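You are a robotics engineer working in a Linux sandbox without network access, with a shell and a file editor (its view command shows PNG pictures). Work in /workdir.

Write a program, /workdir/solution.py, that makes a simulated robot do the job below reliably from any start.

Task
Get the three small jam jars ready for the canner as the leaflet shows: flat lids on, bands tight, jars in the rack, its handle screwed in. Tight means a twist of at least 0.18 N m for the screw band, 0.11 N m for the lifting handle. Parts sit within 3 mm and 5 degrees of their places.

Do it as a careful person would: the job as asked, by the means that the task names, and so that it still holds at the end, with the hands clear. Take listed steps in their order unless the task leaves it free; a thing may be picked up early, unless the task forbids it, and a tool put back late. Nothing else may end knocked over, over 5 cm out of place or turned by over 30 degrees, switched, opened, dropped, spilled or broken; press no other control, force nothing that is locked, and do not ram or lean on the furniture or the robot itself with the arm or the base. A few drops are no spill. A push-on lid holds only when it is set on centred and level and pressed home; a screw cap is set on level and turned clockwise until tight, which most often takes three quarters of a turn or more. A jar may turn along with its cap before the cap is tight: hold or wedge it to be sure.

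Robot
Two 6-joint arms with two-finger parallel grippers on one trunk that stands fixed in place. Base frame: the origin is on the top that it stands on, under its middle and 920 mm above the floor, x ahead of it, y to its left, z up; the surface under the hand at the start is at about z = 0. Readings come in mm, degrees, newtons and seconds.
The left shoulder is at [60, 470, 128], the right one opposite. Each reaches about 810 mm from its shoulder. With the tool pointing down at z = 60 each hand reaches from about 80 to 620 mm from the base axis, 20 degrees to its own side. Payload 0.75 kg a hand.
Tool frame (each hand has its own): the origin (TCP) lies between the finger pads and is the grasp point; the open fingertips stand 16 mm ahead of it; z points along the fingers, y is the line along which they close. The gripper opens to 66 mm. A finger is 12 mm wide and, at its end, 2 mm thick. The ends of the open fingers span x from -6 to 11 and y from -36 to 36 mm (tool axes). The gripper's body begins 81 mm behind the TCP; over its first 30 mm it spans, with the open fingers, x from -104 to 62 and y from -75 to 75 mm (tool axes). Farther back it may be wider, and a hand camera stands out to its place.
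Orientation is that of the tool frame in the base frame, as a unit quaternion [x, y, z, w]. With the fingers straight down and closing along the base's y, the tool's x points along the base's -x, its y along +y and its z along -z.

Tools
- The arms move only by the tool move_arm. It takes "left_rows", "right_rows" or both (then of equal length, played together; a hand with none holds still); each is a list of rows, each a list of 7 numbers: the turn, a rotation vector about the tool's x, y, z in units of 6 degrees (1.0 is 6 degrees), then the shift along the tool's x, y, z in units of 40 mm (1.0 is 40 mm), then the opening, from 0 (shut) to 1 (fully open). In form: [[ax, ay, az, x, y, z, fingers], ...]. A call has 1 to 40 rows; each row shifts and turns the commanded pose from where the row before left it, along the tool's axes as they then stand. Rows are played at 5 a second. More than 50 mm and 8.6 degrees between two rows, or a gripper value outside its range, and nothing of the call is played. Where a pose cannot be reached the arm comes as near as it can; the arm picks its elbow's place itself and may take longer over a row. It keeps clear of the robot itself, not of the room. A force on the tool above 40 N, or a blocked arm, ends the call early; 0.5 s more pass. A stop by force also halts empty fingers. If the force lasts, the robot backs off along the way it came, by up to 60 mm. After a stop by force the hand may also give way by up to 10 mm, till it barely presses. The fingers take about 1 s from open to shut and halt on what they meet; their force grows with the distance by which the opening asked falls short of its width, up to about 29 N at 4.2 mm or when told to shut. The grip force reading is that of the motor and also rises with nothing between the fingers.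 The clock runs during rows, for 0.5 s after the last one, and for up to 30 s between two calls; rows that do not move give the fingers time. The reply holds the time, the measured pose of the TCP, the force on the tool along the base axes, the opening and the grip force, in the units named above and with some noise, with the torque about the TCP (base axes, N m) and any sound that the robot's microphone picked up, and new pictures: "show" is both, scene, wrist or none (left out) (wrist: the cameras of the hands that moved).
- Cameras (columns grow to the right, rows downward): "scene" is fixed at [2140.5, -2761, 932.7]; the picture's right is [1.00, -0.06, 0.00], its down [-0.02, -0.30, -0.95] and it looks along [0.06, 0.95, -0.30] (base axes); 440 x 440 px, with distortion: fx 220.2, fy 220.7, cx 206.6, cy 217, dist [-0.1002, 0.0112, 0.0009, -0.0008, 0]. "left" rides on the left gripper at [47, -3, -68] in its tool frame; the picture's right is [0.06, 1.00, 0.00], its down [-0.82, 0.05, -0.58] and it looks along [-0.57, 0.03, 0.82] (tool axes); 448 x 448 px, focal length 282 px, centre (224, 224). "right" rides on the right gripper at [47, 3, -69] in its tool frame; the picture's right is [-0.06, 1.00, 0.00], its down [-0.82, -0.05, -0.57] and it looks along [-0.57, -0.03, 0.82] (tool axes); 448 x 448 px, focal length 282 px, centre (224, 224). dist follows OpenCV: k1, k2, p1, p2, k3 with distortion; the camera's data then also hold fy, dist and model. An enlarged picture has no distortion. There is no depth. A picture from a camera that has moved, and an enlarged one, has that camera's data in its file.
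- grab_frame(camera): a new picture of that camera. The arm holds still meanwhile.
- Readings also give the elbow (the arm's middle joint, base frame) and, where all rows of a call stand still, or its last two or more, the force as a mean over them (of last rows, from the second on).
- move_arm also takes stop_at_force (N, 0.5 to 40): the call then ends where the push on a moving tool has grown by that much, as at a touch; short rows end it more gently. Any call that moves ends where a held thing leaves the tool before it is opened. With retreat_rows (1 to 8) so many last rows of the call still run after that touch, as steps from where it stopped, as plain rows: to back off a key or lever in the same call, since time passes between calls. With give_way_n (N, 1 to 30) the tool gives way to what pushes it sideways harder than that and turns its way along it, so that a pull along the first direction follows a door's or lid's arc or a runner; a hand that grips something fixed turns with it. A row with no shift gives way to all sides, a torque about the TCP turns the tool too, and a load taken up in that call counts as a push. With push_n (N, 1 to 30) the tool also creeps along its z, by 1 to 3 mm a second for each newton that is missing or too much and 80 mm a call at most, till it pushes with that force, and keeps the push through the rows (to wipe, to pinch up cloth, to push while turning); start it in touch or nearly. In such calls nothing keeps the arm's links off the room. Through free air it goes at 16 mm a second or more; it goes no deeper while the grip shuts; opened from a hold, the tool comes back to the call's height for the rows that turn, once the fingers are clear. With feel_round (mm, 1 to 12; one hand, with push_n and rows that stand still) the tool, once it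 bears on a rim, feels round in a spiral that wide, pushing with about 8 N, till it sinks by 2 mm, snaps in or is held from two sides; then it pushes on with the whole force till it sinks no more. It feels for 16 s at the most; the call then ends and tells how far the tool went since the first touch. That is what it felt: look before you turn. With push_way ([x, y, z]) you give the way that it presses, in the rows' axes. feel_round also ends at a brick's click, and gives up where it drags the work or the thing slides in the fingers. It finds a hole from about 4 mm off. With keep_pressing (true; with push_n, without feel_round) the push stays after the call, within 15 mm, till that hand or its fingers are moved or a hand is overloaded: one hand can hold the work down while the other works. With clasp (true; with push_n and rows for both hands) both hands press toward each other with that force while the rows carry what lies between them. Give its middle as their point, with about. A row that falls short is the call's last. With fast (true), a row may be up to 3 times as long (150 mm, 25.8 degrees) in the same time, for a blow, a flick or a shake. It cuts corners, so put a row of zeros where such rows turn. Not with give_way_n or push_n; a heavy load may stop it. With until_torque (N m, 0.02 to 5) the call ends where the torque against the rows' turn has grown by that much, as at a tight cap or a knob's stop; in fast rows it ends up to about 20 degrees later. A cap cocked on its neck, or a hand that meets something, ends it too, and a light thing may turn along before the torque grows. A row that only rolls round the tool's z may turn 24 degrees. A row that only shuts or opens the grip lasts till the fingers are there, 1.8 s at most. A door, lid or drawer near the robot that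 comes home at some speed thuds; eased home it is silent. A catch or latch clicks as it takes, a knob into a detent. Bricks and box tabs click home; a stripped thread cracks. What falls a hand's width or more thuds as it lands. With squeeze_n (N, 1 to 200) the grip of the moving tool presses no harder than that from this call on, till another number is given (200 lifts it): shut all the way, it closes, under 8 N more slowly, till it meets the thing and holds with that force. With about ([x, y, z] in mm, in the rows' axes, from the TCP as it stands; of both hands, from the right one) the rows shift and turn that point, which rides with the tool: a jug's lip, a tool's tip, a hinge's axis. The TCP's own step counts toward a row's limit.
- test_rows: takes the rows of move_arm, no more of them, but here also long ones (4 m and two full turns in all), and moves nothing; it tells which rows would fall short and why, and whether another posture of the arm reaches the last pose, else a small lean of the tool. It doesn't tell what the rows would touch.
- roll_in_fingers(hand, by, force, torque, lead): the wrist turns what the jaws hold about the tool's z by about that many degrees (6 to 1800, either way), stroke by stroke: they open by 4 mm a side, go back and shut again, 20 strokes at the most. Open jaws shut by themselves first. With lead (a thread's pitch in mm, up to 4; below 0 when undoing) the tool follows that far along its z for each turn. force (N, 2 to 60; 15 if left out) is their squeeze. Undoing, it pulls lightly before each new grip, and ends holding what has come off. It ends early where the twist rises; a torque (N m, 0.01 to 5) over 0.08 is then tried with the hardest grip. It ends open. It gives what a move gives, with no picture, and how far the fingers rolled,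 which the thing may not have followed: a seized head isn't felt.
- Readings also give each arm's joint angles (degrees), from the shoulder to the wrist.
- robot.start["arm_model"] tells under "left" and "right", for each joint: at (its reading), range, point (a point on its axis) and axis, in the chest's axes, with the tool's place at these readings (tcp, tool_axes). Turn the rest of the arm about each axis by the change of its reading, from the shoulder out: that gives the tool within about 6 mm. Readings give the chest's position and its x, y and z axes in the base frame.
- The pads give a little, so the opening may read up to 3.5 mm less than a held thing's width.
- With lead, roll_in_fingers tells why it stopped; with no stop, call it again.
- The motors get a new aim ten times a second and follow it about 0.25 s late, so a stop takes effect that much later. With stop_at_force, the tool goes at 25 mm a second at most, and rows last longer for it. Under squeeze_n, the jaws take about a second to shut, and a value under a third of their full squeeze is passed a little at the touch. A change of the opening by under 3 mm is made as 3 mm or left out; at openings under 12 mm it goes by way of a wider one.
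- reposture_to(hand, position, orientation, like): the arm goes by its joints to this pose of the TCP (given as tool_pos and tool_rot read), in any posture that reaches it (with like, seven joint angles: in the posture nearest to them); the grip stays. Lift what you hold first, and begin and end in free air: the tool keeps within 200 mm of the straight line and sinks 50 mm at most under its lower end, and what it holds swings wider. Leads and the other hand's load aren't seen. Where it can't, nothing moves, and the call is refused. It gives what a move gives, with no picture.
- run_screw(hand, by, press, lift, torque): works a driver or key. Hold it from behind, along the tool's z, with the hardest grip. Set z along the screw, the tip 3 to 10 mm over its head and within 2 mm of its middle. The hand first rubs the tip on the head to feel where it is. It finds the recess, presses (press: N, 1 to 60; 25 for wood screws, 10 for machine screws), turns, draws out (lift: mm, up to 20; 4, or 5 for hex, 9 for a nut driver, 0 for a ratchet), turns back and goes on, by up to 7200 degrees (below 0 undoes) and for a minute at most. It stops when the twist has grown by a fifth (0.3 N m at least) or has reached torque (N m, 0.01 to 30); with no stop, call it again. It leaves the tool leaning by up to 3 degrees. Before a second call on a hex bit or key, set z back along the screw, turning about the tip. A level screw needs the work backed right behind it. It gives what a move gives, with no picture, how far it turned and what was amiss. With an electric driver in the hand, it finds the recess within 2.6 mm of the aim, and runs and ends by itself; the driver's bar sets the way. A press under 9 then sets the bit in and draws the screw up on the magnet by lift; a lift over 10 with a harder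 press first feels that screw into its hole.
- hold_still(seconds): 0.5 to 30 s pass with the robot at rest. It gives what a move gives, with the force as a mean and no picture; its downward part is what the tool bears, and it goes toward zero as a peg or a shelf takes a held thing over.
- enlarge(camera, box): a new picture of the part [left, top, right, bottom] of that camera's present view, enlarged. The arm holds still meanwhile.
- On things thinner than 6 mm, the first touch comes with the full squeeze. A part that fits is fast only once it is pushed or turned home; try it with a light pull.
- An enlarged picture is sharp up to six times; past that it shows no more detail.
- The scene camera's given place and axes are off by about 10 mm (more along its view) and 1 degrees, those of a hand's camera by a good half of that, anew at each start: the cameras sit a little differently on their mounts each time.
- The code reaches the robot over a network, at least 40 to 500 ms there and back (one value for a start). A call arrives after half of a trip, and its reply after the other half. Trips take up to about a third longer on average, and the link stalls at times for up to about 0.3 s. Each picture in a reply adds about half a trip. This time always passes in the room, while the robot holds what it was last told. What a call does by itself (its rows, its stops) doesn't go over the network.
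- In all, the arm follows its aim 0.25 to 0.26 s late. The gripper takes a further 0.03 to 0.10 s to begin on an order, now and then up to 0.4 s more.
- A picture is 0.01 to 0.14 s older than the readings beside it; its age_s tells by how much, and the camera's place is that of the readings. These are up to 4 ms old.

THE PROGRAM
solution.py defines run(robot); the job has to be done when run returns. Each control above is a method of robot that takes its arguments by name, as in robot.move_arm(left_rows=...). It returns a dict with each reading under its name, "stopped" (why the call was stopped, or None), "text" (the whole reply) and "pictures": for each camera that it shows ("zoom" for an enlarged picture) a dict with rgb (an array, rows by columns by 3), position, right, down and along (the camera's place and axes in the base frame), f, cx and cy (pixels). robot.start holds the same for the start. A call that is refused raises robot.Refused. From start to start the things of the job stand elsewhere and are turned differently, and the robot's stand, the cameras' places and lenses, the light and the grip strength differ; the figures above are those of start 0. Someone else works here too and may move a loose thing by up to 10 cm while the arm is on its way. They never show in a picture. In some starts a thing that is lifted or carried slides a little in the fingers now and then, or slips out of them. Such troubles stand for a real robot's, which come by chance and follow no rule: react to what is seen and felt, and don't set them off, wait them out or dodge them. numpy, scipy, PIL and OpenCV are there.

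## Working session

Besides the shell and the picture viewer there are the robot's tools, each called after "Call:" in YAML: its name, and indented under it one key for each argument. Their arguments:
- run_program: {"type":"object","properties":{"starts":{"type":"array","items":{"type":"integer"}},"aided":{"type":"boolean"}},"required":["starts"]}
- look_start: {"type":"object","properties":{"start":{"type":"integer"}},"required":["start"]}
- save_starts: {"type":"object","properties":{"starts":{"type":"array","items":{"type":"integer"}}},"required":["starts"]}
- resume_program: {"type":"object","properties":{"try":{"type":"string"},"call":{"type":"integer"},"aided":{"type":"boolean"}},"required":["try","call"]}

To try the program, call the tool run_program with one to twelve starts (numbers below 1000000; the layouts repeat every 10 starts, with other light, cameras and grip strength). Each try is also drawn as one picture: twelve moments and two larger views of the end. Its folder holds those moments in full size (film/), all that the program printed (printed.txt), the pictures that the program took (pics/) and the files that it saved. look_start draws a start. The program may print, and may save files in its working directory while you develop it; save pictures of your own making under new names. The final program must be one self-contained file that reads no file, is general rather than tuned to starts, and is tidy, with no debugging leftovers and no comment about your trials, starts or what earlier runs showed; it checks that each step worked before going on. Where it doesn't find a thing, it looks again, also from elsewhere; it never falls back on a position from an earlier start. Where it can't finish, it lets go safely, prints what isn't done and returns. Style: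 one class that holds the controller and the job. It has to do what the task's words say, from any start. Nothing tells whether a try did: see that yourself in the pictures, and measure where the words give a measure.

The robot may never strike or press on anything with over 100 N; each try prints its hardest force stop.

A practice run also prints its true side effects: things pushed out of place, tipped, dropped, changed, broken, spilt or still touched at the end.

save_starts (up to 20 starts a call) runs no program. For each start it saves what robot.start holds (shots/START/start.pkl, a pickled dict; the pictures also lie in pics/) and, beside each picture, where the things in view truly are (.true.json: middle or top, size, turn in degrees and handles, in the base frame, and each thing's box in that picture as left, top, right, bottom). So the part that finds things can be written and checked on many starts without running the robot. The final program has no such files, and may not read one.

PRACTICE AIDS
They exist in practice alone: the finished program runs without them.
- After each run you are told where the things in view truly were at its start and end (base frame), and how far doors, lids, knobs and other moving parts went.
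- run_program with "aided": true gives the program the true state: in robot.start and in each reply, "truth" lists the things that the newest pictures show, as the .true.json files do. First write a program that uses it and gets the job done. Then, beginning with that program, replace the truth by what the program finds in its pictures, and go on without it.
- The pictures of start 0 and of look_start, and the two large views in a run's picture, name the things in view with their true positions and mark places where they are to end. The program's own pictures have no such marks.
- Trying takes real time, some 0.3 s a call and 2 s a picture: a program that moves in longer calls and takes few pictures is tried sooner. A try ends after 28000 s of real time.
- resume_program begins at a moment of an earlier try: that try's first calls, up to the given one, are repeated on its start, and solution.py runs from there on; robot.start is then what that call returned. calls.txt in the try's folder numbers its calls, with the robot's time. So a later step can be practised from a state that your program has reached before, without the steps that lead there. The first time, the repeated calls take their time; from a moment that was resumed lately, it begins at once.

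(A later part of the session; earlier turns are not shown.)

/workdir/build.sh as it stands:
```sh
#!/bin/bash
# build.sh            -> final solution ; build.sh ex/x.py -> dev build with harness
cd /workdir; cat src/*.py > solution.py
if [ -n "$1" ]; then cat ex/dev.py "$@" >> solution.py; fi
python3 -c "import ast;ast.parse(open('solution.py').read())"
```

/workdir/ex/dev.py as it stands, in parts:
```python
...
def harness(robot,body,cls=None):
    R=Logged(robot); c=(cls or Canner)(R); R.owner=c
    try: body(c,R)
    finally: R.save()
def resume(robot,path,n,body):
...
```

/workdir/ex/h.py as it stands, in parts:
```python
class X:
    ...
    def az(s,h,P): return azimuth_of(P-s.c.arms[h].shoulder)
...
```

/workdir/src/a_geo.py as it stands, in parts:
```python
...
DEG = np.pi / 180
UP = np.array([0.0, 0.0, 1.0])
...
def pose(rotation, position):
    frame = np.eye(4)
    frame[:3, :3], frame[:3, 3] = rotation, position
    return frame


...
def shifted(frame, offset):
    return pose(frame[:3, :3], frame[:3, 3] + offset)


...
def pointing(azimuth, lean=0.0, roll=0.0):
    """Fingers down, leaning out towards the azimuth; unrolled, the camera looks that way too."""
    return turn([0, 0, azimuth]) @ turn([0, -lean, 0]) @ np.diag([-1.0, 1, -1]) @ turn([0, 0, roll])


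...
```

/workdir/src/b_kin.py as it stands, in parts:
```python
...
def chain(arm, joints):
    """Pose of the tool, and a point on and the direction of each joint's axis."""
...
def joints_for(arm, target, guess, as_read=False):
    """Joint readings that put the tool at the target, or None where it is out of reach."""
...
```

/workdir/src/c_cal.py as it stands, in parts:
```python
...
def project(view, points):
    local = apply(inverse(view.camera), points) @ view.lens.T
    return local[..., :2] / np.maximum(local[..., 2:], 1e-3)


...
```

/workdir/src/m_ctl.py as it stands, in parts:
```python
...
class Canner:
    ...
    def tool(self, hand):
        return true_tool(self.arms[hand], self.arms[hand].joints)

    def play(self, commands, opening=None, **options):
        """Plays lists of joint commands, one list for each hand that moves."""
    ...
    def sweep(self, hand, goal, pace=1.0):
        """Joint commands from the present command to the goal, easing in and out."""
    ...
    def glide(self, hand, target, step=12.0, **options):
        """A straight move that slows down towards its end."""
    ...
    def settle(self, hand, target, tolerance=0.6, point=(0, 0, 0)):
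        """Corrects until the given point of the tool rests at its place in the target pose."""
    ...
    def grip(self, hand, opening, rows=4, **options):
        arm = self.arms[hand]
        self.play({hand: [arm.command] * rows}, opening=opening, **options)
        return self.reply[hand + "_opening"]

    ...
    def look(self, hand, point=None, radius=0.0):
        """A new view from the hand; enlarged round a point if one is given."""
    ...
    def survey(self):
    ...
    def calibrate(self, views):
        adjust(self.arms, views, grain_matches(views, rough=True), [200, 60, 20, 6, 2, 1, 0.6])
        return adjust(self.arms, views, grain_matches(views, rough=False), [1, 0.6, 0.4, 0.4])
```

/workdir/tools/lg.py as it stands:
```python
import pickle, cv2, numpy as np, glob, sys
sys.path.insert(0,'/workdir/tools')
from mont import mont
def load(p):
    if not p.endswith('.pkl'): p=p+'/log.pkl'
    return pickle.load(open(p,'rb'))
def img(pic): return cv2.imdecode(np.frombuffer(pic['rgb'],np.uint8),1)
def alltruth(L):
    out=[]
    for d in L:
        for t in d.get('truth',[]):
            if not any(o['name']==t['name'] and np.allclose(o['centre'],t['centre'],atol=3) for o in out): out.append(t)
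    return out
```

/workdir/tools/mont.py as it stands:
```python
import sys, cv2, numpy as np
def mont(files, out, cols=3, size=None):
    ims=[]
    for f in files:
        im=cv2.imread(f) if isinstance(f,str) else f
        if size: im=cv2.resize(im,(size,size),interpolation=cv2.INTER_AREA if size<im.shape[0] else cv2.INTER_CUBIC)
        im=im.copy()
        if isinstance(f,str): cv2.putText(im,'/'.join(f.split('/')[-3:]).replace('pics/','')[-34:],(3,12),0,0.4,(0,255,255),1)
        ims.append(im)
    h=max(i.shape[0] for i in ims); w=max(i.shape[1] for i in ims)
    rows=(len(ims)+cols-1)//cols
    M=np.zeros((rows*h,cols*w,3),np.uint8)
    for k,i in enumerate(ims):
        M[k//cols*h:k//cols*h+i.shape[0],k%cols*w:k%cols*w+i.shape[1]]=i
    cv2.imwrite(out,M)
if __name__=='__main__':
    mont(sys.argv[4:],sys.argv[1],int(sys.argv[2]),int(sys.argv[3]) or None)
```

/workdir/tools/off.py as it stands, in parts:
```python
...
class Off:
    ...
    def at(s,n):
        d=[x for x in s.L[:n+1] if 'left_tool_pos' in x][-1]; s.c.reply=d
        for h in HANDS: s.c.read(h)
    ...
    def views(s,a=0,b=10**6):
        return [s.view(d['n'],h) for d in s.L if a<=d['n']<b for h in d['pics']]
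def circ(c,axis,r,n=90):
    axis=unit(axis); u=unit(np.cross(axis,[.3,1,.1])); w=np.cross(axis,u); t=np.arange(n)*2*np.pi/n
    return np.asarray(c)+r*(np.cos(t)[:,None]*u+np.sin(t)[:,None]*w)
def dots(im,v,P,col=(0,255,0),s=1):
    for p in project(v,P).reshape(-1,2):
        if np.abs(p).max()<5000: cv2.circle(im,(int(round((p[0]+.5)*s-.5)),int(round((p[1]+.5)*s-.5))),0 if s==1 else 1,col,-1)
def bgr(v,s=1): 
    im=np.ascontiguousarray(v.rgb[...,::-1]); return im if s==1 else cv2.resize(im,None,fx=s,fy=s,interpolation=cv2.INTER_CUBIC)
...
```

Call:
resume_program:
  try: "runs/010_start0"
  call: 156
  aided: true

```text
start 0: the program ran to its end; ended at 331 s after 35 calls; force stops 0; side effects: none; picture: runs/012_start0/film.png
truly, at the start (base frame, mm): canning rack middle [157.0, -18.0, 17.0], turned 93.0 degrees; small jam jar middle [327.0, -220.0, 38.0], turned -46.0 degrees; small jam jar middle [20.0, -191.0, 38.0], turned 45.0 degrees; small jam jar middle [158.0, -287.0, 48.0], turned 97.0 degrees; jam board middle [187.0, -243.0, 20.0], turned 97.0 degrees; band board middle [166.0, 200.0, 12.0], turned 96.0 degrees
truly, at the end (base frame, mm): canning rack middle [157.0, -18.0, 17.0], turned 93.0 degrees; small jam jar middle [179.0, 23.0, 46.0], turned -38.0 degrees; flat lid middle [179.0, 23.0, 84.0], turned 53.0 degrees; small jam jar middle [20.0, -191.0, 38.0], turned 45.0 degrees; small jam jar middle [158.0, -287.0, 48.0], turned 97.0 degrees; screw band middle [179.0, 23.0, 81.0], turned -48.0 degrees; lifting handle middle [145.0, -188.0, 75.0], turned 97.0 degrees; band board middle [166.0, 200.0, 12.0], turned 96.0 degrees; jam board middle [187.0, -243.0, 20.0], turned 97.0 degrees
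00.8  59.3  15.5] F [1.0, -0.9, 16.2] M [0.44, 0.21, 0.0] lag [ 0.3  0.8  0.8 -0.  -1.7  0.5] (-38.0, 0) (-48.0, 0)
z -10 [300.6  59.4  15.6] F [0.0, 0.8, 20.6] M [0.46, 0.3, 0.05] lag [ 0.3  1.7  0.6 -0.1 -1.5  0.5] (-38.0, 0) (-48.0, 0)
j0 +1 [300.7  59.4  15.6] F [0.1, 7.3, 18.4] M [0.25, 0.15, 0.06] lag [ 1.   1.8  0.6  0.1 -1.4  0.3] (-38.0, 0) (-48.0, 0)
j0 -1 [300.7  59.6  15.6] F [-5.5, 5.0, 16.5] M [0.13, 0.08, -0.07] lag [-0.5  1.8  0.6 -0.2 -1.5  0.3] (-38.0, 0) (-48.0, 0)
j0 +0 [300.7  59.5  15.6] F [-2.6, 4.4, 16.5] M [0.23, 0.11, -0.02] lag [ 0.3  1.8  0.5 -0.2 -1.4  0.3] (-38.0, 0) (-48.0, 0)
j1 +1 [300.7  59.4  15.6] F [-5.3, 9.3, 23.5] M [0.18, 0.21, 0.01] lag [ 0.1  2.7  0.7  0.2 -1.5 -0. ] (-38.0, 0) (-48.0, 0)
j1 -1 [300.8  59.5  15.7] F [0.6, 0.0, 15.7] M [0.43, 0.17, -0.02] lag [ 0.2  0.8  0.7  0.2 -1.5  0. ] (-38.0, 0) (-48.0, 0)
j1 +0 [300.7  59.5  15.5] F [-2.8, 7.0, 18.4] M [0.22, 0.13, -0.01] lag [ 0.1  1.8  0.5  0.2 -1.4 -0. ] (-38.0, 0) (-48.0, 0)
j2 +1 [300.5  59.5  15.6] F [3.7, -5.8, 21.9] M [0.4, 0.21, 0.02] lag [ 0.2  2.1  1.1  0.1 -0.8  0. ] (-38.0, 0) (-48.0, 0)
j2 -1 [300.8  59.5  15.6] F [-7.4, 15.5, 15.7] M [0.17, 0.12, -0.02] lag [ 0.2  1.7 -0.4  0.2 -1.5  0. ] (-38.0, 0) (-48.0, 0)
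j2 +0 [300.7  59.4  15.6] F [-3.0, 6.3, 18.9] M [0.22, 0.15, -0.01] lag [ 0.1  1.7  0.7  0.2 -1.5 -0. ] (-38.0, 0) (-48.0, 0)
j3 +1 [300.8  59.4  15.6] F [-0.9, 8.3, 17.5] M [0.18, -0.05, -0.12] lag [ 0.4  1.7  0.7  1.1 -1.5  0.2] (-38.0, 0) (-48.0, 0)
j3 -1 [300.4  59.4  15.6] F [-4.1, 3.4, 18.1] M [0.2, 0.26, 0.1] lag [-0.1  1.7  0.7 -0.6 -1.7 -0.1] (-38.0, 0) (-48.0, 0)
j3 +0 [300.6  59.3  15.6] F [-0.5, 0.7, 20.3] M [0.49, 0.19, -0.11] lag [ 0.1  1.7  0.7  0.3 -1.5  0.3] (-38.0, 0) (-48.0, 0)
j4 +1 [300.6  59.4  15.6] F [0.8, -0.2, 11.5] M [-0.13, -0.13, -0.03] lag [ 0.2  1.7  0.8  0.1 -0.2  0.4] (-38.0, 0) (-48.0, 0)
j4 -1 [300.7  59.5  15.5] F [-6.5, 10.9, 26.5] M [0.79, 0.41, 0.03] lag [ 0.2  1.9  0.4  0.1 -2.7  0.3] (-38.0, 0) (-48.0, 0)
j4 +0 [300.7  59.5  15.7] F [-4.0, 8.2, 16.3] M [0.09, 0.01, -0.03] lag [ 0.2  1.8  0.5  0.1 -1.4  0.3] (-38.0, 0) (-48.0, 0)
j5 +1 [301.   59.6  15.6] F [-3.5, 8.7, 17.9] M [0.13, 0.1, -0.08] lag [ 0.2  1.9  0.4  0.2 -1.2  0.5] (-38.0, 0) (-48.0, 0)
j5 -1 [300.4  59.2  15.7] F [-1.2, 5.1, 16.9] M [0.26, 0.11, 0.05] lag [ 0.2  1.9  0.5  0.  -1.2 -0.2] (-38.0, 0) (-48.0, 0)
j5 +0 [300.7  59.3  15.6] F [-1.1, 2.9, 18.0] M [0.24, 0.18, -0.09] lag [ 0.2  1.8  0.5  0.1 -1.3  0.4] (-38.0, 0) (-48.0, 0)
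```

```bash
cd /workdir/tools && cat > stiff2.py <<'E'
from off import *
o=Off('runs/012_start0'); L=o.L; h='left'; X=[]
for n in range(157,len(L)-1):
    d=L[n]
    if d['tag']!='table': continue
    o.at(n); a=o.c.arms[h]; T,P,A=chain(a,a.joints)
    F=np.array(d[h+'_ft_force']); M=np.array(d[h+'_moment'])
    tau=np.array([A[i]@(np.cross(T[:3,3]-P[i],F)/1000+M) for i in range(6)])
    lag=(L[n+1]['before'][h]-a.joints)/DEG; X.append(np.r_[lag,tau]); print(n,lag,tau)
print(d['text'])
E
python3 stiff2.py
```

```text
169 [ 0.39  0.61  0.19 -0.28 -1.    0.64] [-0.34 -1.02 -0.45 -0.18  0.15 -0.04]
170 [ 0.26  0.49 -0.12  0.02 -1.22  0.5 ] [-0.15  0.47  1.95 -0.    1.33 -0.  ]
171 [ 0.27  0.85  0.82 -0.01 -1.69  0.51] [-0.2  -7.46 -4.39 -0.18  0.11 -0.01]
172 [ 0.26  1.75  0.64 -0.08 -1.51  0.5 ] [-0.24 -9.3  -4.9  -0.1   0.49  0.04]
173 [ 0.98  1.79  0.55  0.12 -1.37  0.32] [-1.86 -7.87 -2.66 -0.67  1.38  0.05]
174 [-0.49  1.77  0.61 -0.18 -1.5   0.26] [ 1.16 -7.01 -2.01  0.32  1.4  -0.07]
175 [ 0.31  1.81  0.53 -0.17 -1.36  0.35] [ 0.04 -7.13 -2.57 -0.06  1.11 -0.03]
176 [ 0.14  2.74  0.66  0.22 -1.52 -0.01] [-0.04 -9.87 -2.61  0.01  2.17  0.01]
177 [ 0.16  0.75  0.65  0.22 -1.53  0.  ] [-0.23 -7.14 -3.97 -0.24  0.25 -0.04]
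178 [ 0.15  1.81  0.53  0.22 -1.36 -0.01] [-0.51 -7.78 -2.3  -0.24  1.57 -0.02]
179 [ 0.17  2.07  1.08  0.12 -0.76  0.02] [ -0.17 -10.86  -7.94  -0.19  -1.16   0.01]
180 [ 0.16  1.74 -0.35  0.22 -1.51  0.  ] [-0.63 -5.45  1.66 -0.22  3.48 -0.02]
181 [ 0.14  1.74  0.66  0.22 -1.52 -0.01] [-0.25 -8.07 -2.6  -0.14  1.48 -0.02]
182 [ 0.38  1.73  0.68  1.13 -1.53  0.23] [-1.5  -7.45 -2.11 -0.79  1.5  -0.13]
183 [-0.15  1.7   0.73 -0.58 -1.65 -0.1 ] [ 0.79 -7.87 -3.01  0.39  1.12  0.09]
184 [ 0.09  1.73  0.67  0.33 -1.52  0.33] [ 0.15 -9.17 -4.79 -0.21  0.5  -0.13]
185 [ 0.18  1.68  0.77  0.12 -0.17  0.42] [-0.26 -5.78 -3.54 -0.22 -0.39 -0.03]
186 [ 0.18  1.87  0.42  0.13 -2.71  0.32] [  0.06 -10.46  -2.14  -0.05   3.15   0.  ]
187 [ 0.18  1.82  0.54  0.13 -1.38  0.33] [-0.28 -6.76 -1.34 -0.19  1.74 -0.03]
188 [ 0.18  1.86  0.45  0.23 -1.23  0.52] [-0.56 -7.43 -1.64 -0.29  1.84 -0.08]
189 [ 0.17  1.86  0.47  0.03 -1.24 -0.19] [-0.78 -7.3  -2.69 -0.32  1.12  0.04]
190 [ 0.17  1.84  0.48  0.13 -1.25  0.41] [-0.15 -8.04 -3.64 -0.17  0.72 -0.1 ]
time_s: 328.9
left_tool_pos: [300.9, 52.5, 16.6]
left_tool_rot: [0.509, 0.86, -0.001, 0.029]
left_ft_force: [-1.1, 2.9, 18.0]
left_mean force: [-0.54, 2.94, 17.1]
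left_moment: [0.24, 0.18, -0.09]
left_opening: 0.0
left_grip_force: 22.6
left_joint angles: [60.6, 31.0, 0.0, 86.4, -1.8, 59.7, 0.2]
left_elbow: [160.9, 291.1, 354.0]
right_tool_pos: [200.2, -287.6, 298.3]
right_tool_rot: [-0.428, 0.902, 0.047, -0.029]
right_ft_force: [1.0, 0.3, -0.3]
right_mean force: [0.08, -0.25, 0.12]
right_moment: [-0.04, 0.02, -0.06]
right_opening: 66.0
right_grip_force: 0.1
right_joint angles: [47.0, -22.4, 0.0, 99.1, 6.5, 104.3, -2.2]
right_elbow: [20.0, -513.1, 428.1]
left joints allow a turn about the tool's z of: [170.0, -170.0]
chest position: [0.1, -0.0, 127.9]
chest axes: [[1.0, 0.0, 0.0002], [0.0, 1.0, 0.0], [-0.0002, 0.0, 1.0]]
```

```bash
cd /workdir && cat > ex/x8.py <<'E'
def body(c,R):
    x=X(c,R); h='left'; a=c.arms[h]; cup=np.array([178,24.])
    def tr(): return [(t['name'].split()[-1],t['centre'],t['yaw'],t['tilt']) for t in R.truth if np.linalg.norm(np.subtract(t['centre'][:2],cup))<15 and t['name'] not in('flat lid',)]
    def rep(t):
        r=c.reply; T=c.tool(h); print(t,T[:3,3].round(1),'F',np.round(r.get(h+'_mean force',r[h+'_ft_force'])),'Mz',r[h+'_moment'][2],'lag',((a.command-a.joints)/DEG).round(1)[[1,2,4,5]],'q6 %.0f'%(a.joints[5]/DEG),*[u[2] for u in tr()])
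    def down():
        T,P,A=chain(a,a.joints); lev=np.cross(A,T[:3,3]-P)[:,2]; return -lev/(lev@lev)
    def press(F):
        for k in range(8):
            f=c.reply.get(h+'_mean force',c.reply[h+'_ft_force'])[2]
            if abs(f-F)<2: break
            q=a.command+down()*np.clip((F-f)/2.5,-3,3); c.play({h:[(q+a.command)/2,q,q,q]})
        rep('press %d (%d)'%(F,k))
    def twist(d):
        q=a.command; e=-np.eye(6)[5]*DEG; c.play({h:[q+e*d*min(1,(i+1)/4) for i in range(6)]}); rep('  tw')
    T0=c.tool(h); c.grip(h,66); T0=pose(pointing(x.az(h,T0[:3,3]),0,-60*DEG),[175.3,21.5,96]); c.glide(h,shifted(T0,25*UP)); 
    R.tag='palm'
    c.grip(h,45); T=shifted(T0,10*UP); c.settle(h,shifted(T,6*UP),.4); c.glide(h,T,3); rep('touch')
    for F in (15,22,30):
        press(F)
        for k in range(3): twist(4)
    c.play({h:c.sweep(h,joints_for(a,shifted(T,15*UP),a.joints))}); c.grip(h,66); c.glide(h,T0); c.settle(h,T0); c.grip(h,0); rep('gripped')
    for F in (12,17,22,27):
        press(F)
        for k in range(3): twist(4)
        if c.tool(h)[2,3]<84: break
    c.grip(h,66)
def run(robot): resume(robot,'010_start0',156,body)
E
./build.sh ex/h.py ex/x8.py
```

```text
(no output)
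```

Call:
resume_program:
  try: "runs/010_start0"
  call: 156
  aided: true

```text
start 0: the program ran to its end; ended at 390 s after 74 calls; force stops 0; side effects: none; picture: runs/013_start0/film.png
truly, at the start (base frame, mm): canning rack middle [157.0, -18.0, 17.0], turned 93.0 degrees; small jam jar middle [327.0, -220.0, 38.0], turned -46.0 degrees; small jam jar middle [20.0, -191.0, 38.0], turned 45.0 degrees; small jam jar middle [158.0, -287.0, 48.0], turned 97.0 degrees; jam board middle [187.0, -243.0, 20.0], turned 97.0 degrees; band board middle [166.0, 200.0, 12.0], turned 96.0 degrees
truly, at the end (base frame, mm): canning rack middle [157.0, -18.0, 17.0], turned 93.0 degrees; small jam jar middle [178.0, 26.0, 46.0], turned -107.0 degrees; flat lid middle [177.0, 26.0, 84.0], turned -17.0 degrees; small jam jar middle [20.0, -191.0, 38.0], turned 45.0 degrees; small jam jar middle [158.0, -287.0, 48.0], turned 97.0 degrees; screw band middle [178.0, 26.0, 81.0], turned -119.0 degrees; lifting handle middle [145.0, -188.0, 75.0], turned 97.0 degrees; band board middle [166.0, 200.0, 12.0], turned 96.0 degrees; jam board middle [187.0, -243.0, 20.0], turned 97.0 degrees; canning rack leaflet middle [-184.0, 146.0, 133.0], turned 91.0 degrees
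 q6 53 -43.0 -54.0
  tw [175.   21.9 104.8] F [ 1. -0.  9.] Mz 0.1 lag [ 0.9  0.5 -0.7 -0.4] q6 49 -46.0 -57.0
press 22 (5) [174.9  21.8 104.8] F [ 2. -6. 24.] Mz 0.03 lag [ 2.1  1.3 -0.7 -0.2] q6 49 -46.0 -57.0
  tw [174.8  21.9 104.7] F [ 2. -5. 21.] Mz 0.13 lag [ 2.1  1.2 -0.6 -1. ] q6 46 -50.0 -60.0
  tw [174.7  21.9 104.7] F [ 2. -4. 21.] Mz 0.18 lag [ 2.2  1.2 -0.5 -0.6] q6 41 -54.0 -64.0
  tw [174.6  22.  104.7] F [ 0.  0. 18.] Mz 0.13 lag [ 2.2  1.1 -0.5 -0.8] q6 37 -58.0 -68.0
press 30 (4) [174.5  22.1 104.7] F [ 2. -8. 31.] Mz 0.07 lag [ 2.9  1.7 -0.6 -0.3] q6 37 -58.0 -69.0
  tw [174.3  22.2 104.7] F [ 2. -8. 33.] Mz 0.23 lag [ 2.9  1.6 -0.6 -0.6] q6 33 -62.0 -72.0
  tw [174.1  22.4 104.8] F [ 1. -8. 32.] Mz 0.18 lag [ 3.1  1.4 -0.5 -0.6] q6 29 -65.0 -76.0
  tw [173.9  22.6 104.8] F [ 1. -8. 32.] Mz 0.19 lag [ 3.1  1.5 -0.6 -0.8] q6 25 -69.0 -80.0
gripped [175.   22.5  96.8] F [ 1. -4.  0.] Mz -0.03 lag [-1.4  0.2 -0.9  0.3] q6 60 -62.0 -73.0
press 12 (7) [174.6  23.2  96.3] F [ 3. -7. 12.] Mz 0.02 lag [ 0.3  0.9 -0.7  0.3] q6 60 -62.0 -73.0
  tw [174.5  23.4  96.3] F [ 1. -2.  8.] Mz 0.08 lag [ 0.4  0.9 -0.7 -0.3] q6 57 -65.0 -76.0
  tw [174.6  23.6  96.2] F [ 2. -7. 12.] Mz 0.07 lag [ 0.4  0.8 -0.7 -0.3] q6 53 -69.0 -80.0
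  tw [174.6  23.8  96.5] F [ 1. -1.  6.] Mz 0.09 lag [ 0.5  0.7 -0.6 -0.1] q6 49 -74.0 -85.0
press 17 (4) [174.6  24.   96.3] F [ 3. -8. 17.] Mz 0.07 lag [ 1.4  1.  -0.4  0.2] q6 48 -74.0 -85.0
  tw [174.4  23.8  96.3] F [ 2. -8. 17.] Mz 0.16 lag [ 1.4  1.  -0.4 -0.4] q6 45 -77.0 -88.0
  tw [174.4  24.   96.2] F [ 2. -9. 16.] Mz 0.15 lag [ 1.4  0.9 -0.3 -0.1] q6 41 -81.0 -92.0
  tw [174.3  24.2  96.1] F [-0. -1. 11.] Mz 0.1 lag [ 1.4  1.  -0.4 -0.2] q6 37 -85.0 -96.0
press 22 (3) [174.1  24.4  95.3] F [  3. -11.  22.] Mz 0.08 lag [ 2.1  1.1 -0.1  0.2] q6 36 -85.0 -96.0
  tw [173.7  24.6  95.2] F [ 1. -6. 17.] Mz 0.25 lag [ 2.   1.2 -0.4 -1. ] q6 34 -88.0 -99.0
  tw [173.5  24.7  95. ] F [ 1. -3. 15.] Mz 0.24 lag [ 2.   1.2 -0.3 -0.8] q6 29 -91.0 -103.0
  tw [173.7  24.3  94.8] F [ 2. -8. 18.] Mz 0.2 lag [ 2.   1.2 -0.2 -0.8] q6 25 -95.0 -107.0
press 27 (7) [170.3  28.7  80.2] F [ 2. -9. 22.] Mz -0.01 lag [ 2.8  1.3  0.2 -0.1] q6 25 -95.0 -107.0
  tw [170.4  28.7  80.1] F [ 1. -7. 21.] Mz 0.2 lag [ 2.7  1.4  0.  -0.5] q6 21 -99.0 -111.0
  tw [170.6  28.9  80. ] F [ 2. -7. 21.] Mz 0.19 lag [ 2.7  1.5 -0.1 -0.5] q6 17 -103.0 -115.0
  tw [170.7  29.2  80. ] F [  2. -10.  24.] Mz 0.14 lag [ 2.7  1.4 -0.  -0.5] q6 13 -107.0 -119.0
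```

```bash
cd /workdir && cat runs/013_start0/printed.txt
```

```text
touch [174.8  21.3 107.1] F [ 0. -1.  3.] Mz -0.01 lag [ 0.4  0.5 -1.   0.4] q6 60 -38.0 -48.0
press 15 (2) [174.7  21.8 104.8] F [ 2. -5. 14.] Mz -0.01 lag [ 0.9  0.6 -0.7  0.4] q6 60 -38.0 -48.0
  tw [174.9  21.9 104.8] F [0. 0. 8.] Mz 0.06 lag [ 0.9  0.5 -0.7 -0.2] q6 57 -40.0 -51.0
  tw [175.   21.9 104.8] F [1. 1. 7.] Mz 0.08 lag [ 0.9  0.5 -0.7 -0.4] q6 53 -43.0 -54.0
  tw [175.   21.9 104.8] F [ 1. -0.  9.] Mz 0.1 lag [ 0.9  0.5 -0.7 -0.4] q6 49 -46.0 -57.0
press 22 (5) [174.9  21.8 104.8] F [ 2. -6. 24.] Mz 0.03 lag [ 2.1  1.3 -0.7 -0.2] q6 49 -46.0 -57.0
  tw [174.8  21.9 104.7] F [ 2. -5. 21.] Mz 0.13 lag [ 2.1  1.2 -0.6 -1. ] q6 46 -50.0 -60.0
  tw [174.7  21.9 104.7] F [ 2. -4. 21.] Mz 0.18 lag [ 2.2  1.2 -0.5 -0.6] q6 41 -54.0 -64.0
  tw [174.6  22.  104.7] F [ 0.  0. 18.] Mz 0.13 lag [ 2.2  1.1 -0.5 -0.8] q6 37 -58.0 -68.0
press 30 (4) [174.5  22.1 104.7] F [ 2. -8. 31.] Mz 0.07 lag [ 2.9  1.7 -0.6 -0.3] q6 37 -58.0 -69.0
  tw [174.3  22.2 104.7] F [ 2. -8. 33.] Mz 0.23 lag [ 2.9  1.6 -0.6 -0.6] q6 33 -62.0 -72.0
  tw [174.1  22.4 104.8] F [ 1. -8. 32.] Mz 0.18 lag [ 3.1  1.4 -0.5 -0.6] q6 29 -65.0 -76.0
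  tw [173.9  22.6 104.8] F [ 1. -8. 32.] Mz 0.19 lag [ 3.1  1.5 -0.6 -0.8] q6 25 -69.0 -80.0
gripped [175.   22.5  96.8] F [ 1. -4.  0.] Mz -0.03 lag [-1.4  0.2 -0.9  0.3] q6 60 -62.0 -73.0
press 12 (7) [174.6  23.2  96.3] F [ 3. -7. 12.] Mz 0.02 lag [ 0.3  0.9 -0.7  0.3] q6 60 -62.0 -73.0
  tw [174.5  23.4  96.3] F [ 1. -2.  8.] Mz 0.08 lag [ 0.4  0.9 -0.7 -0.3] q6 57 -65.0 -76.0
  tw [174.6  23.6  96.2] F [ 2. -7. 12.] Mz 0.07 lag [ 0.4  0.8 -0.7 -0.3] q6 53 -69.0 -80.0
  tw [174.6  23.8  96.5] F [ 1. -1.  6.] Mz 0.09 lag [ 0.5  0.7 -0.6 -0.1] q6 49 -74.0 -85.0
press 17 (4) [174.6  24.   96.3] F [ 3. -8. 17.] Mz 0.07 lag [ 1.4  1.  -0.4  0.2] q6 48 -74.0 -85.0
  tw [174.4  23.8  96.3] F [ 2. -8. 17.] Mz 0.16 lag [ 1.4  1.  -0.4 -0.4] q6 45 -77.0 -88.0
  tw [174.4  24.   96.2] F [ 2. -9. 16.] Mz 0.15 lag [ 1.4  0.9 -0.3 -0.1] q6 41 -81.0 -92.0
  tw [174.3  24.2  96.1] F [-0. -1. 11.] Mz 0.1 lag [ 1.4  1.  -0.4 -0.2] q6 37 -85.0 -96.0
press 22 (3) [174.1  24.4  95.3] F [  3. -11.  22.] Mz 0.08 lag [ 2.1  1.1 -0.1  0.2] q6 36 -85.0 -96.0
  tw [173.7  24.6  95.2] F [ 1. -6. 17.] Mz 0.25 lag [ 2.   1.2 -0.4 -1. ] q6 34 -88.0 -99.0
  tw [173.5  24.7  95. ] F [ 1. -3. 15.] Mz 0.24 lag [ 2.   1.2 -0.3 -0.8] q6 29 -91.0 -103.0
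  tw [173.7  24.3  94.8] F [ 2. -8. 18.] Mz 0.2 lag [ 2.   1.2 -0.2 -0.8] q6 25 -95.0 -107.0
press 27 (7) [170.3  28.7  80.2] F [ 2. -9. 22.] Mz -0.01 lag [ 2.8  1.3  0.2 -0.1] q6 25 -95.0 -107.0
  tw [170.4  28.7  80.1] F [ 1. -7. 21.] Mz 0.2 lag [ 2.7  1.4  0.  -0.5] q6 21 -99.0 -111.0
  tw [170.6  28.9  80. ] F [ 2. -7. 21.] Mz 0.19 lag [ 2.7  1.5 -0.1 -0.5] q6 17 -103.0 -115.0
  tw [170.7  29.2  80. ] F [  2. -10.  24.] Mz 0.14 lag [ 2.7  1.4 -0.  -0.5] q6 13 -107.0 -119.0
```

```bash
cd /workdir
cd tools && cat > leaf.py <<'E'
from lg import *
best=[]
for s in range(10,20):
    L=load('runs/005_start%d'%s); T=alltruth(L)
    r=[t for t in T if t['name']=='canning rack'][0]
    print(s%10,r['centre'],r['yaw'],[(t['name'],t['centre'],t['yaw']) for t in T if 'board' in t['name'] or 'leaflet' in t['name']], sorted(set(t['name'] for t in T)))
E
python3 leaf.py; ls runs/008_start1/pics | head -60; ls runs/003_start3/pics runs/002_start1/pics
```

```text
0 [157.0, -18.0, 17.0] 93.0 [('band board', [166.0, 200.0, 12.0], 96.0), ('jam board', [187.0, -243.0, 20.0], 97.0), ('canning rack leaflet', [-184.0, 146.0, 133.0], 91.0)] ['band board', 'canning rack', 'canning rack leaflet', 'flat lid', 'jam board', 'lifting handle', 'screw band', 'small jam jar']
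1 [260.0, -73.0, 17.0] -99.0 [('band board', [256.0, -285.0, 12.0], -90.0), ('jam board', [236.0, 150.0, 20.0], -90.0), ('canning rack leaflet', [575.0, -245.0, 133.0], -86.0)] ['band board', 'canning rack', 'canning rack leaflet', 'flat lid', 'jam board', 'lifting handle', 'screw band', 'small jam jar']
2 [144.0, -30.0, 17.0] 90.0 [('jam board', [161.0, -232.0, 20.0], 91.0), ('band board', [110.0, 191.0, 12.0], 80.0), ('canning rack leaflet', [-169.0, 137.0, 133.0], 88.0)] ['band board', 'canning rack', 'canning rack leaflet', 'flat lid', 'jam board', 'lifting handle', 'screw band', 'small jam jar']
3 [261.0, -69.0, 17.0] -93.0 [('band board', [284.0, -325.0, 12.0], -88.0), ('canning rack leaflet', [578.0, -264.0, 133.0], -88.0), ('jam board', [236.0, 150.0, 20.0], -90.0)] ['band board', 'canning rack', 'canning rack leaflet', 'flat lid', 'jam board', 'lifting handle', 'screw band', 'small jam jar']
4 [271.0, -66.0, 17.0] -90.0 [('band board', [254.0, -301.0, 12.0], -76.0), ('canning rack leaflet', [572.0, -278.0, 133.0], -85.0), ('jam board', [208.0, 151.0, 20.0], -99.0)] ['band board', 'canning rack', 'canning rack leaflet', 'flat lid', 'jam board', 'lifting handle', 'screw band', 'small jam jar']
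5 [256.0, -70.0, 17.0] -90.0 [('canning rack leaflet', [574.0, -265.0, 133.0], -93.0), ('band board', [256.0, -285.0, 12.0], -90.0), ('jam board', [202.0, 150.0, 20.0], -93.0)] ['band board', 'canning rack', 'canning rack leaflet', 'flat lid', 'jam board', 'lifting handle', 'screw band', 'small jam jar']
6 [151.0, -44.0, 17.0] 90.0 [('jam board', [160.0, -247.0, 20.0], 90.0), ('band board', [130.0, 169.0, 12.0], 91.0), ('canning rack leaflet', [-187.0, 164.0, 133.0], 91.0)] ['band board', 'canning rack', 'canning rack leaflet', 'flat lid', 'jam board', 'lifting handle', 'screw band', 'small jam jar']
7 [150.0, -32.0, 17.0] 90.0 [('jam board', [189.0, -237.0, 20.0], 89.0), ('band board', [164.0, 219.0, 12.0], 108.0), ('canning rack leaflet', [-168.0, 150.0, 133.0], 88.0)] ['band board', 'canning rack', 'canning rack leaflet', 'flat lid', 'jam board', 'lifting handle', 'screw band', 'small jam jar']
8 [237.0, -77.0, 17.0] -88.0 [('band board', [256.0, -285.0, 12.0], -90.0), ('canning rack leaflet', [555.0, -242.0, 133.0], -84.0), ('jam board', [241.0, 140.0, 20.0], -88.0)] ['band board', 'canning rack', 'canning rack leaflet', 'flat lid', 'jam board', 'lifting handle', 'screw band', 'small jam jar']
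9 [280.0, -28.0, 17.0] -91.0 [('band board', [250.0, -257.0, 12.0], -96.0), ('canning rack leaflet', [580.0, -227.0, 133.0], -92.0), ('jam board', [216.0, 198.0, 20.0], -100.0)] ['band board', 'canning rack', 'canning rack leaflet', 'flat lid', 'jam board', 'lifting handle', 'screw band', 'small jam jar']
000_left.json
000_left.png
000_right.json
000_right.png
000_scene.json
000_scene.png
003_left.json
003_left.png
003_right.json
003_right.png
004_left.json
004_left.png
004_right.json
004_right.png
006_left.json
006_left.png
006_right.json
006_right.png
007_left.json
007_left.png
007_right.json
007_right.png
009_left.json
009_left.png
009_right.json
009_right.png
010_left.json
010_left.png
010_right.json
010_right.png
011_left.json
011_left.png
011_right.json
011_right.png
013_left.json
013_left.png
013_right.json
013_right.png
014_left.json
014_left.png
014_right.json
014_right.png
021_right.json
021_right.png
022_zoom.json
022_zoom.png
024_right.json
024_right.png
025_zoom.json
025_zoom.png
027_right.json
027_right.png
028_zoom.json
028_zoom.png
031_right.json
031_right.png
032_zoom.json
032_zoom.png
034_right.json
034_right.png
runs/002_start1/pics:
000_left.json
000_left.png
000_right.json
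000_right.png
000_scene.json
000_scene.png

runs/003_start3/pics:
000_left.json
000_left.png
000_right.json
000_right.png
000_scene.json
000_scene.png
001_zoom.json
001_zoom.png
002_zoom.json
002_zoom.png
003_zoom.json
003_zoom.png
004_zoom.json
004_zoom.png
005_zoom.json
005_zoom.png
006_zoom.json
006_zoom.png
007_zoom.json
007_zoom.png
008_zoom.json
008_zoom.png
009_right.json
009_right.png
```

```bash
cd /workdir && python3 tools/mont.py v/a.png 3 448 runs/003_start3/pics/000_scene.png runs/003_start3/pics/00[1-8]_zoom.png
```

```text
(no output)
```

View /workdir/v/a.png

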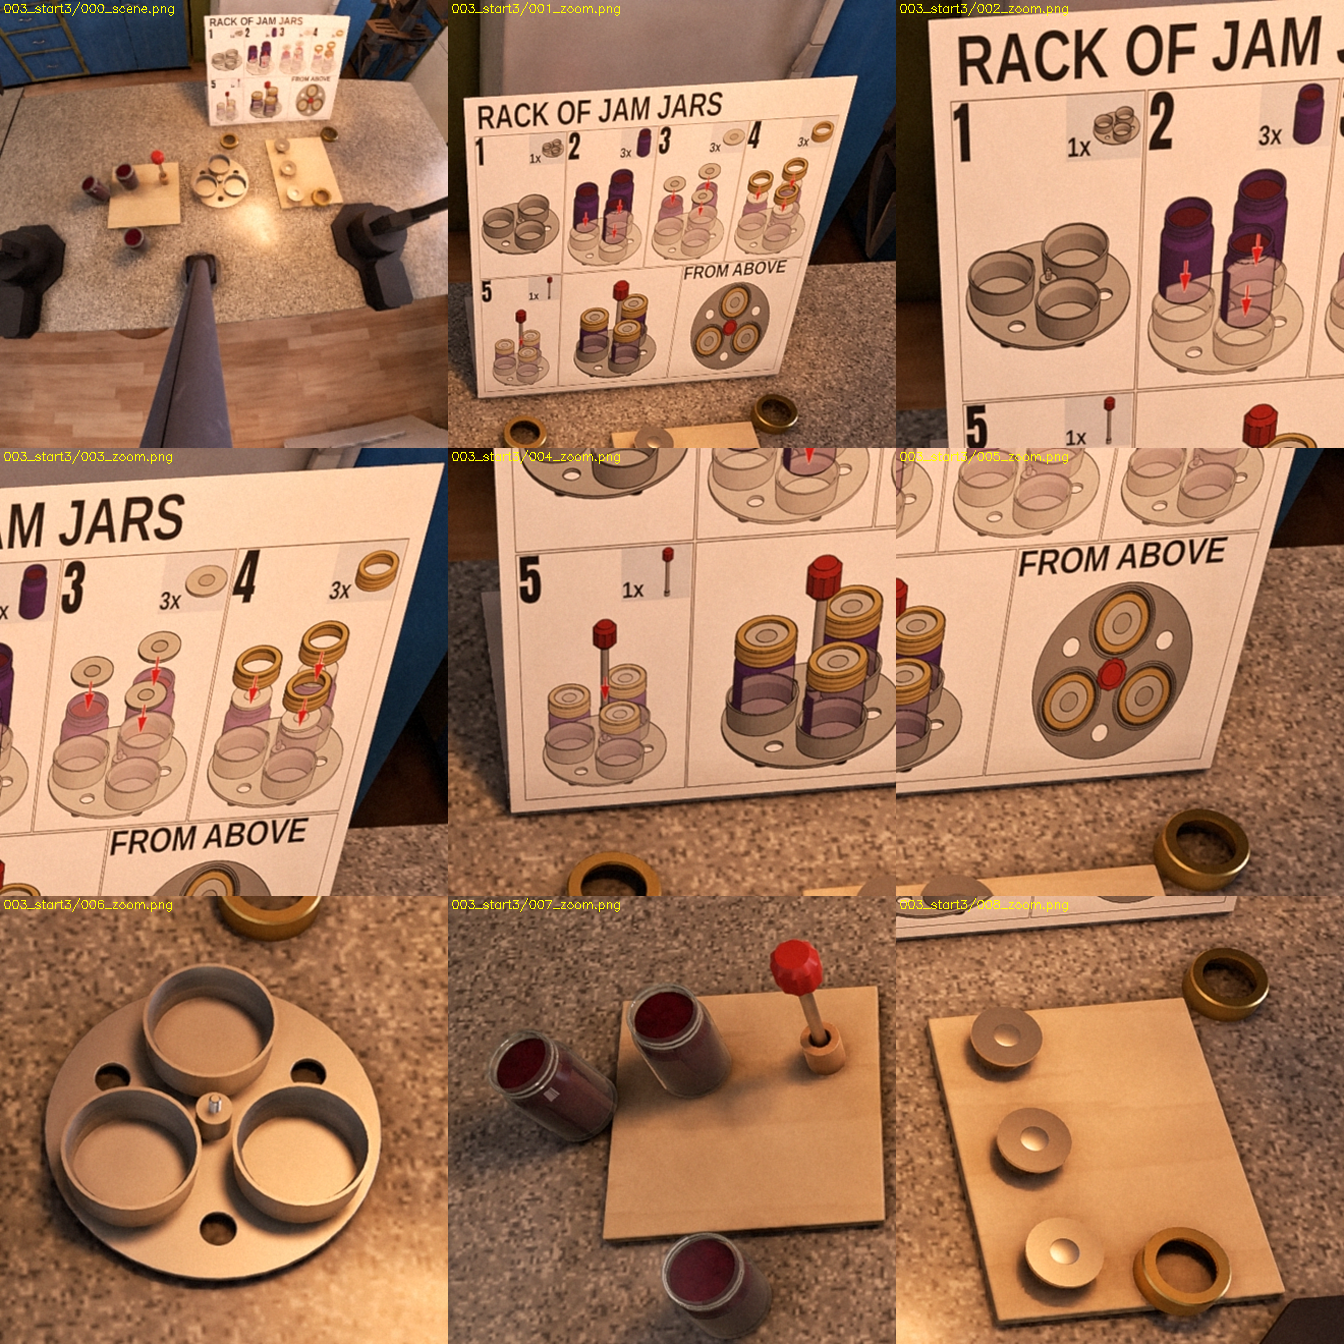

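```bash
cd /workdir
cd tools && cat > pole.py <<'E'
from off import *
o=Off('runs/009_start0'); vs=o.views(1,14); ims=[]
for v in vs:
    p=project(v,np.array([[0,0,60.]]))[0]
    if 20<p[0]<430 and 20<p[1]<430 and (np.array([0,0,60])-v.camera[:3,3])@v.camera[:3,2]>0:
        im=bgr(v,2)
        for z in (0,20,100,200):
            dots(im,v,circ([-4,0,z],UP,25 if z>20 else 55,40),s=2)
        ims.append(im)
print(len(ims)); mont(ims[:4],'../v/a.png',2,640)
E
python3 pole.py
```

```text
5
```

View /workdir/v/a.png

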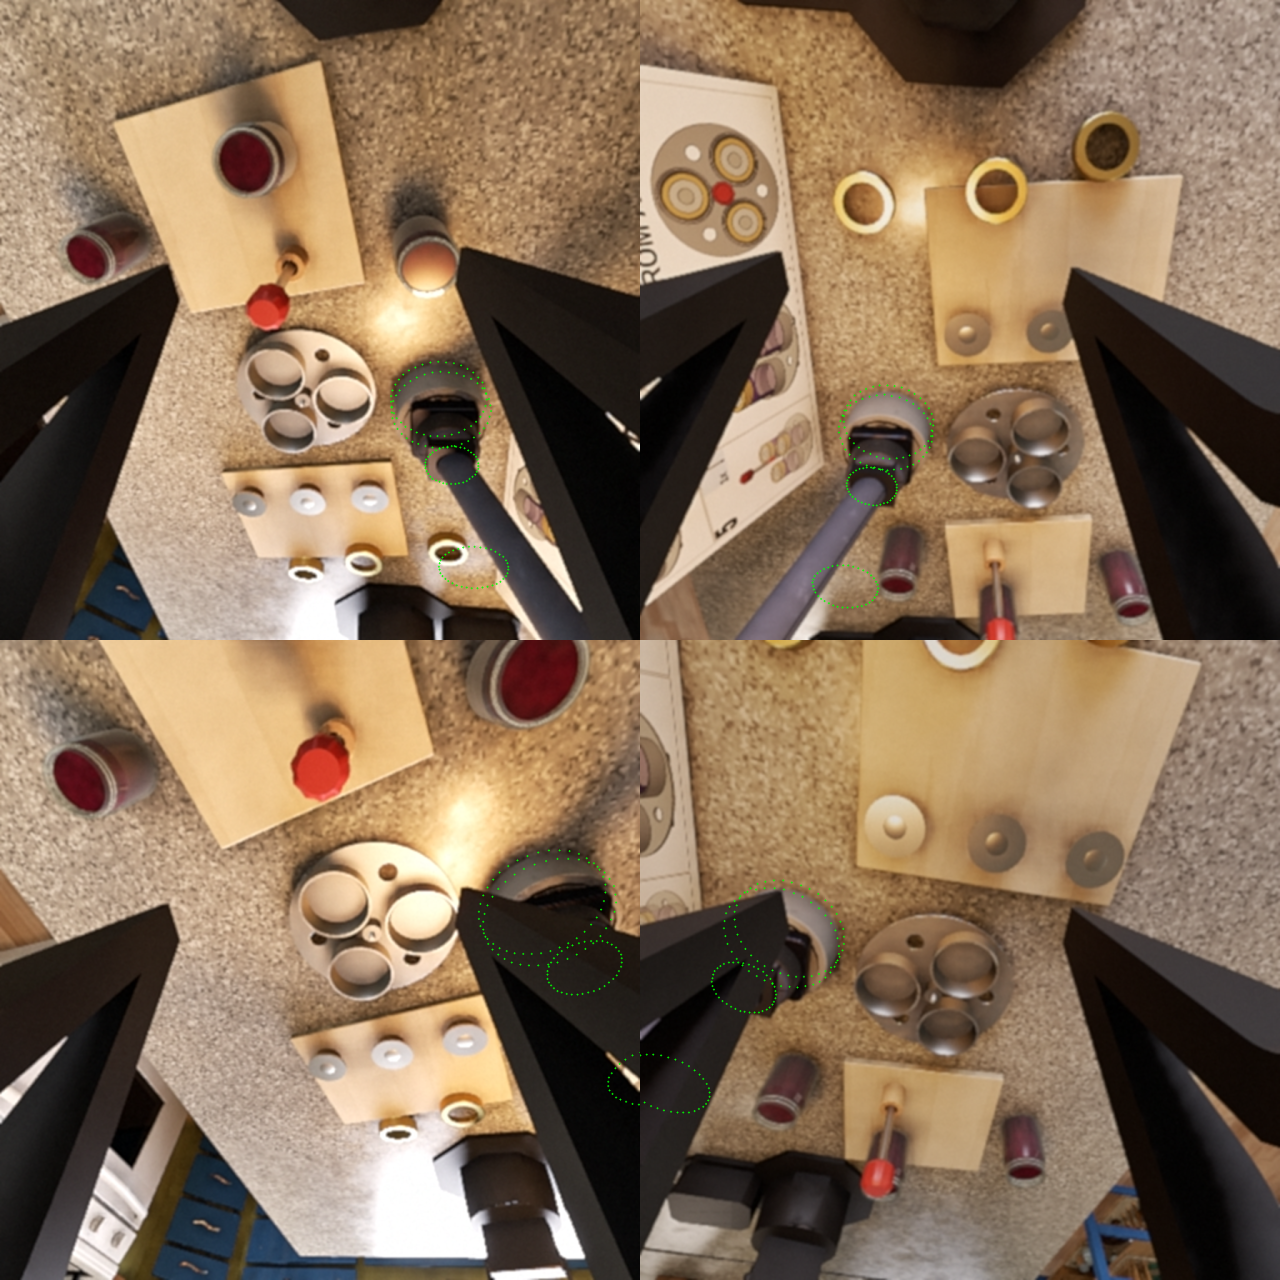

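```bash
cd /workdir && cat > ex/s1.py <<'E'
def body(c,R):
    c.calibrate(c.survey()); c.look('left')
def run(robot): harness(robot,body)
E
./build.sh ex/s1.py
```

```text
(no output)
```

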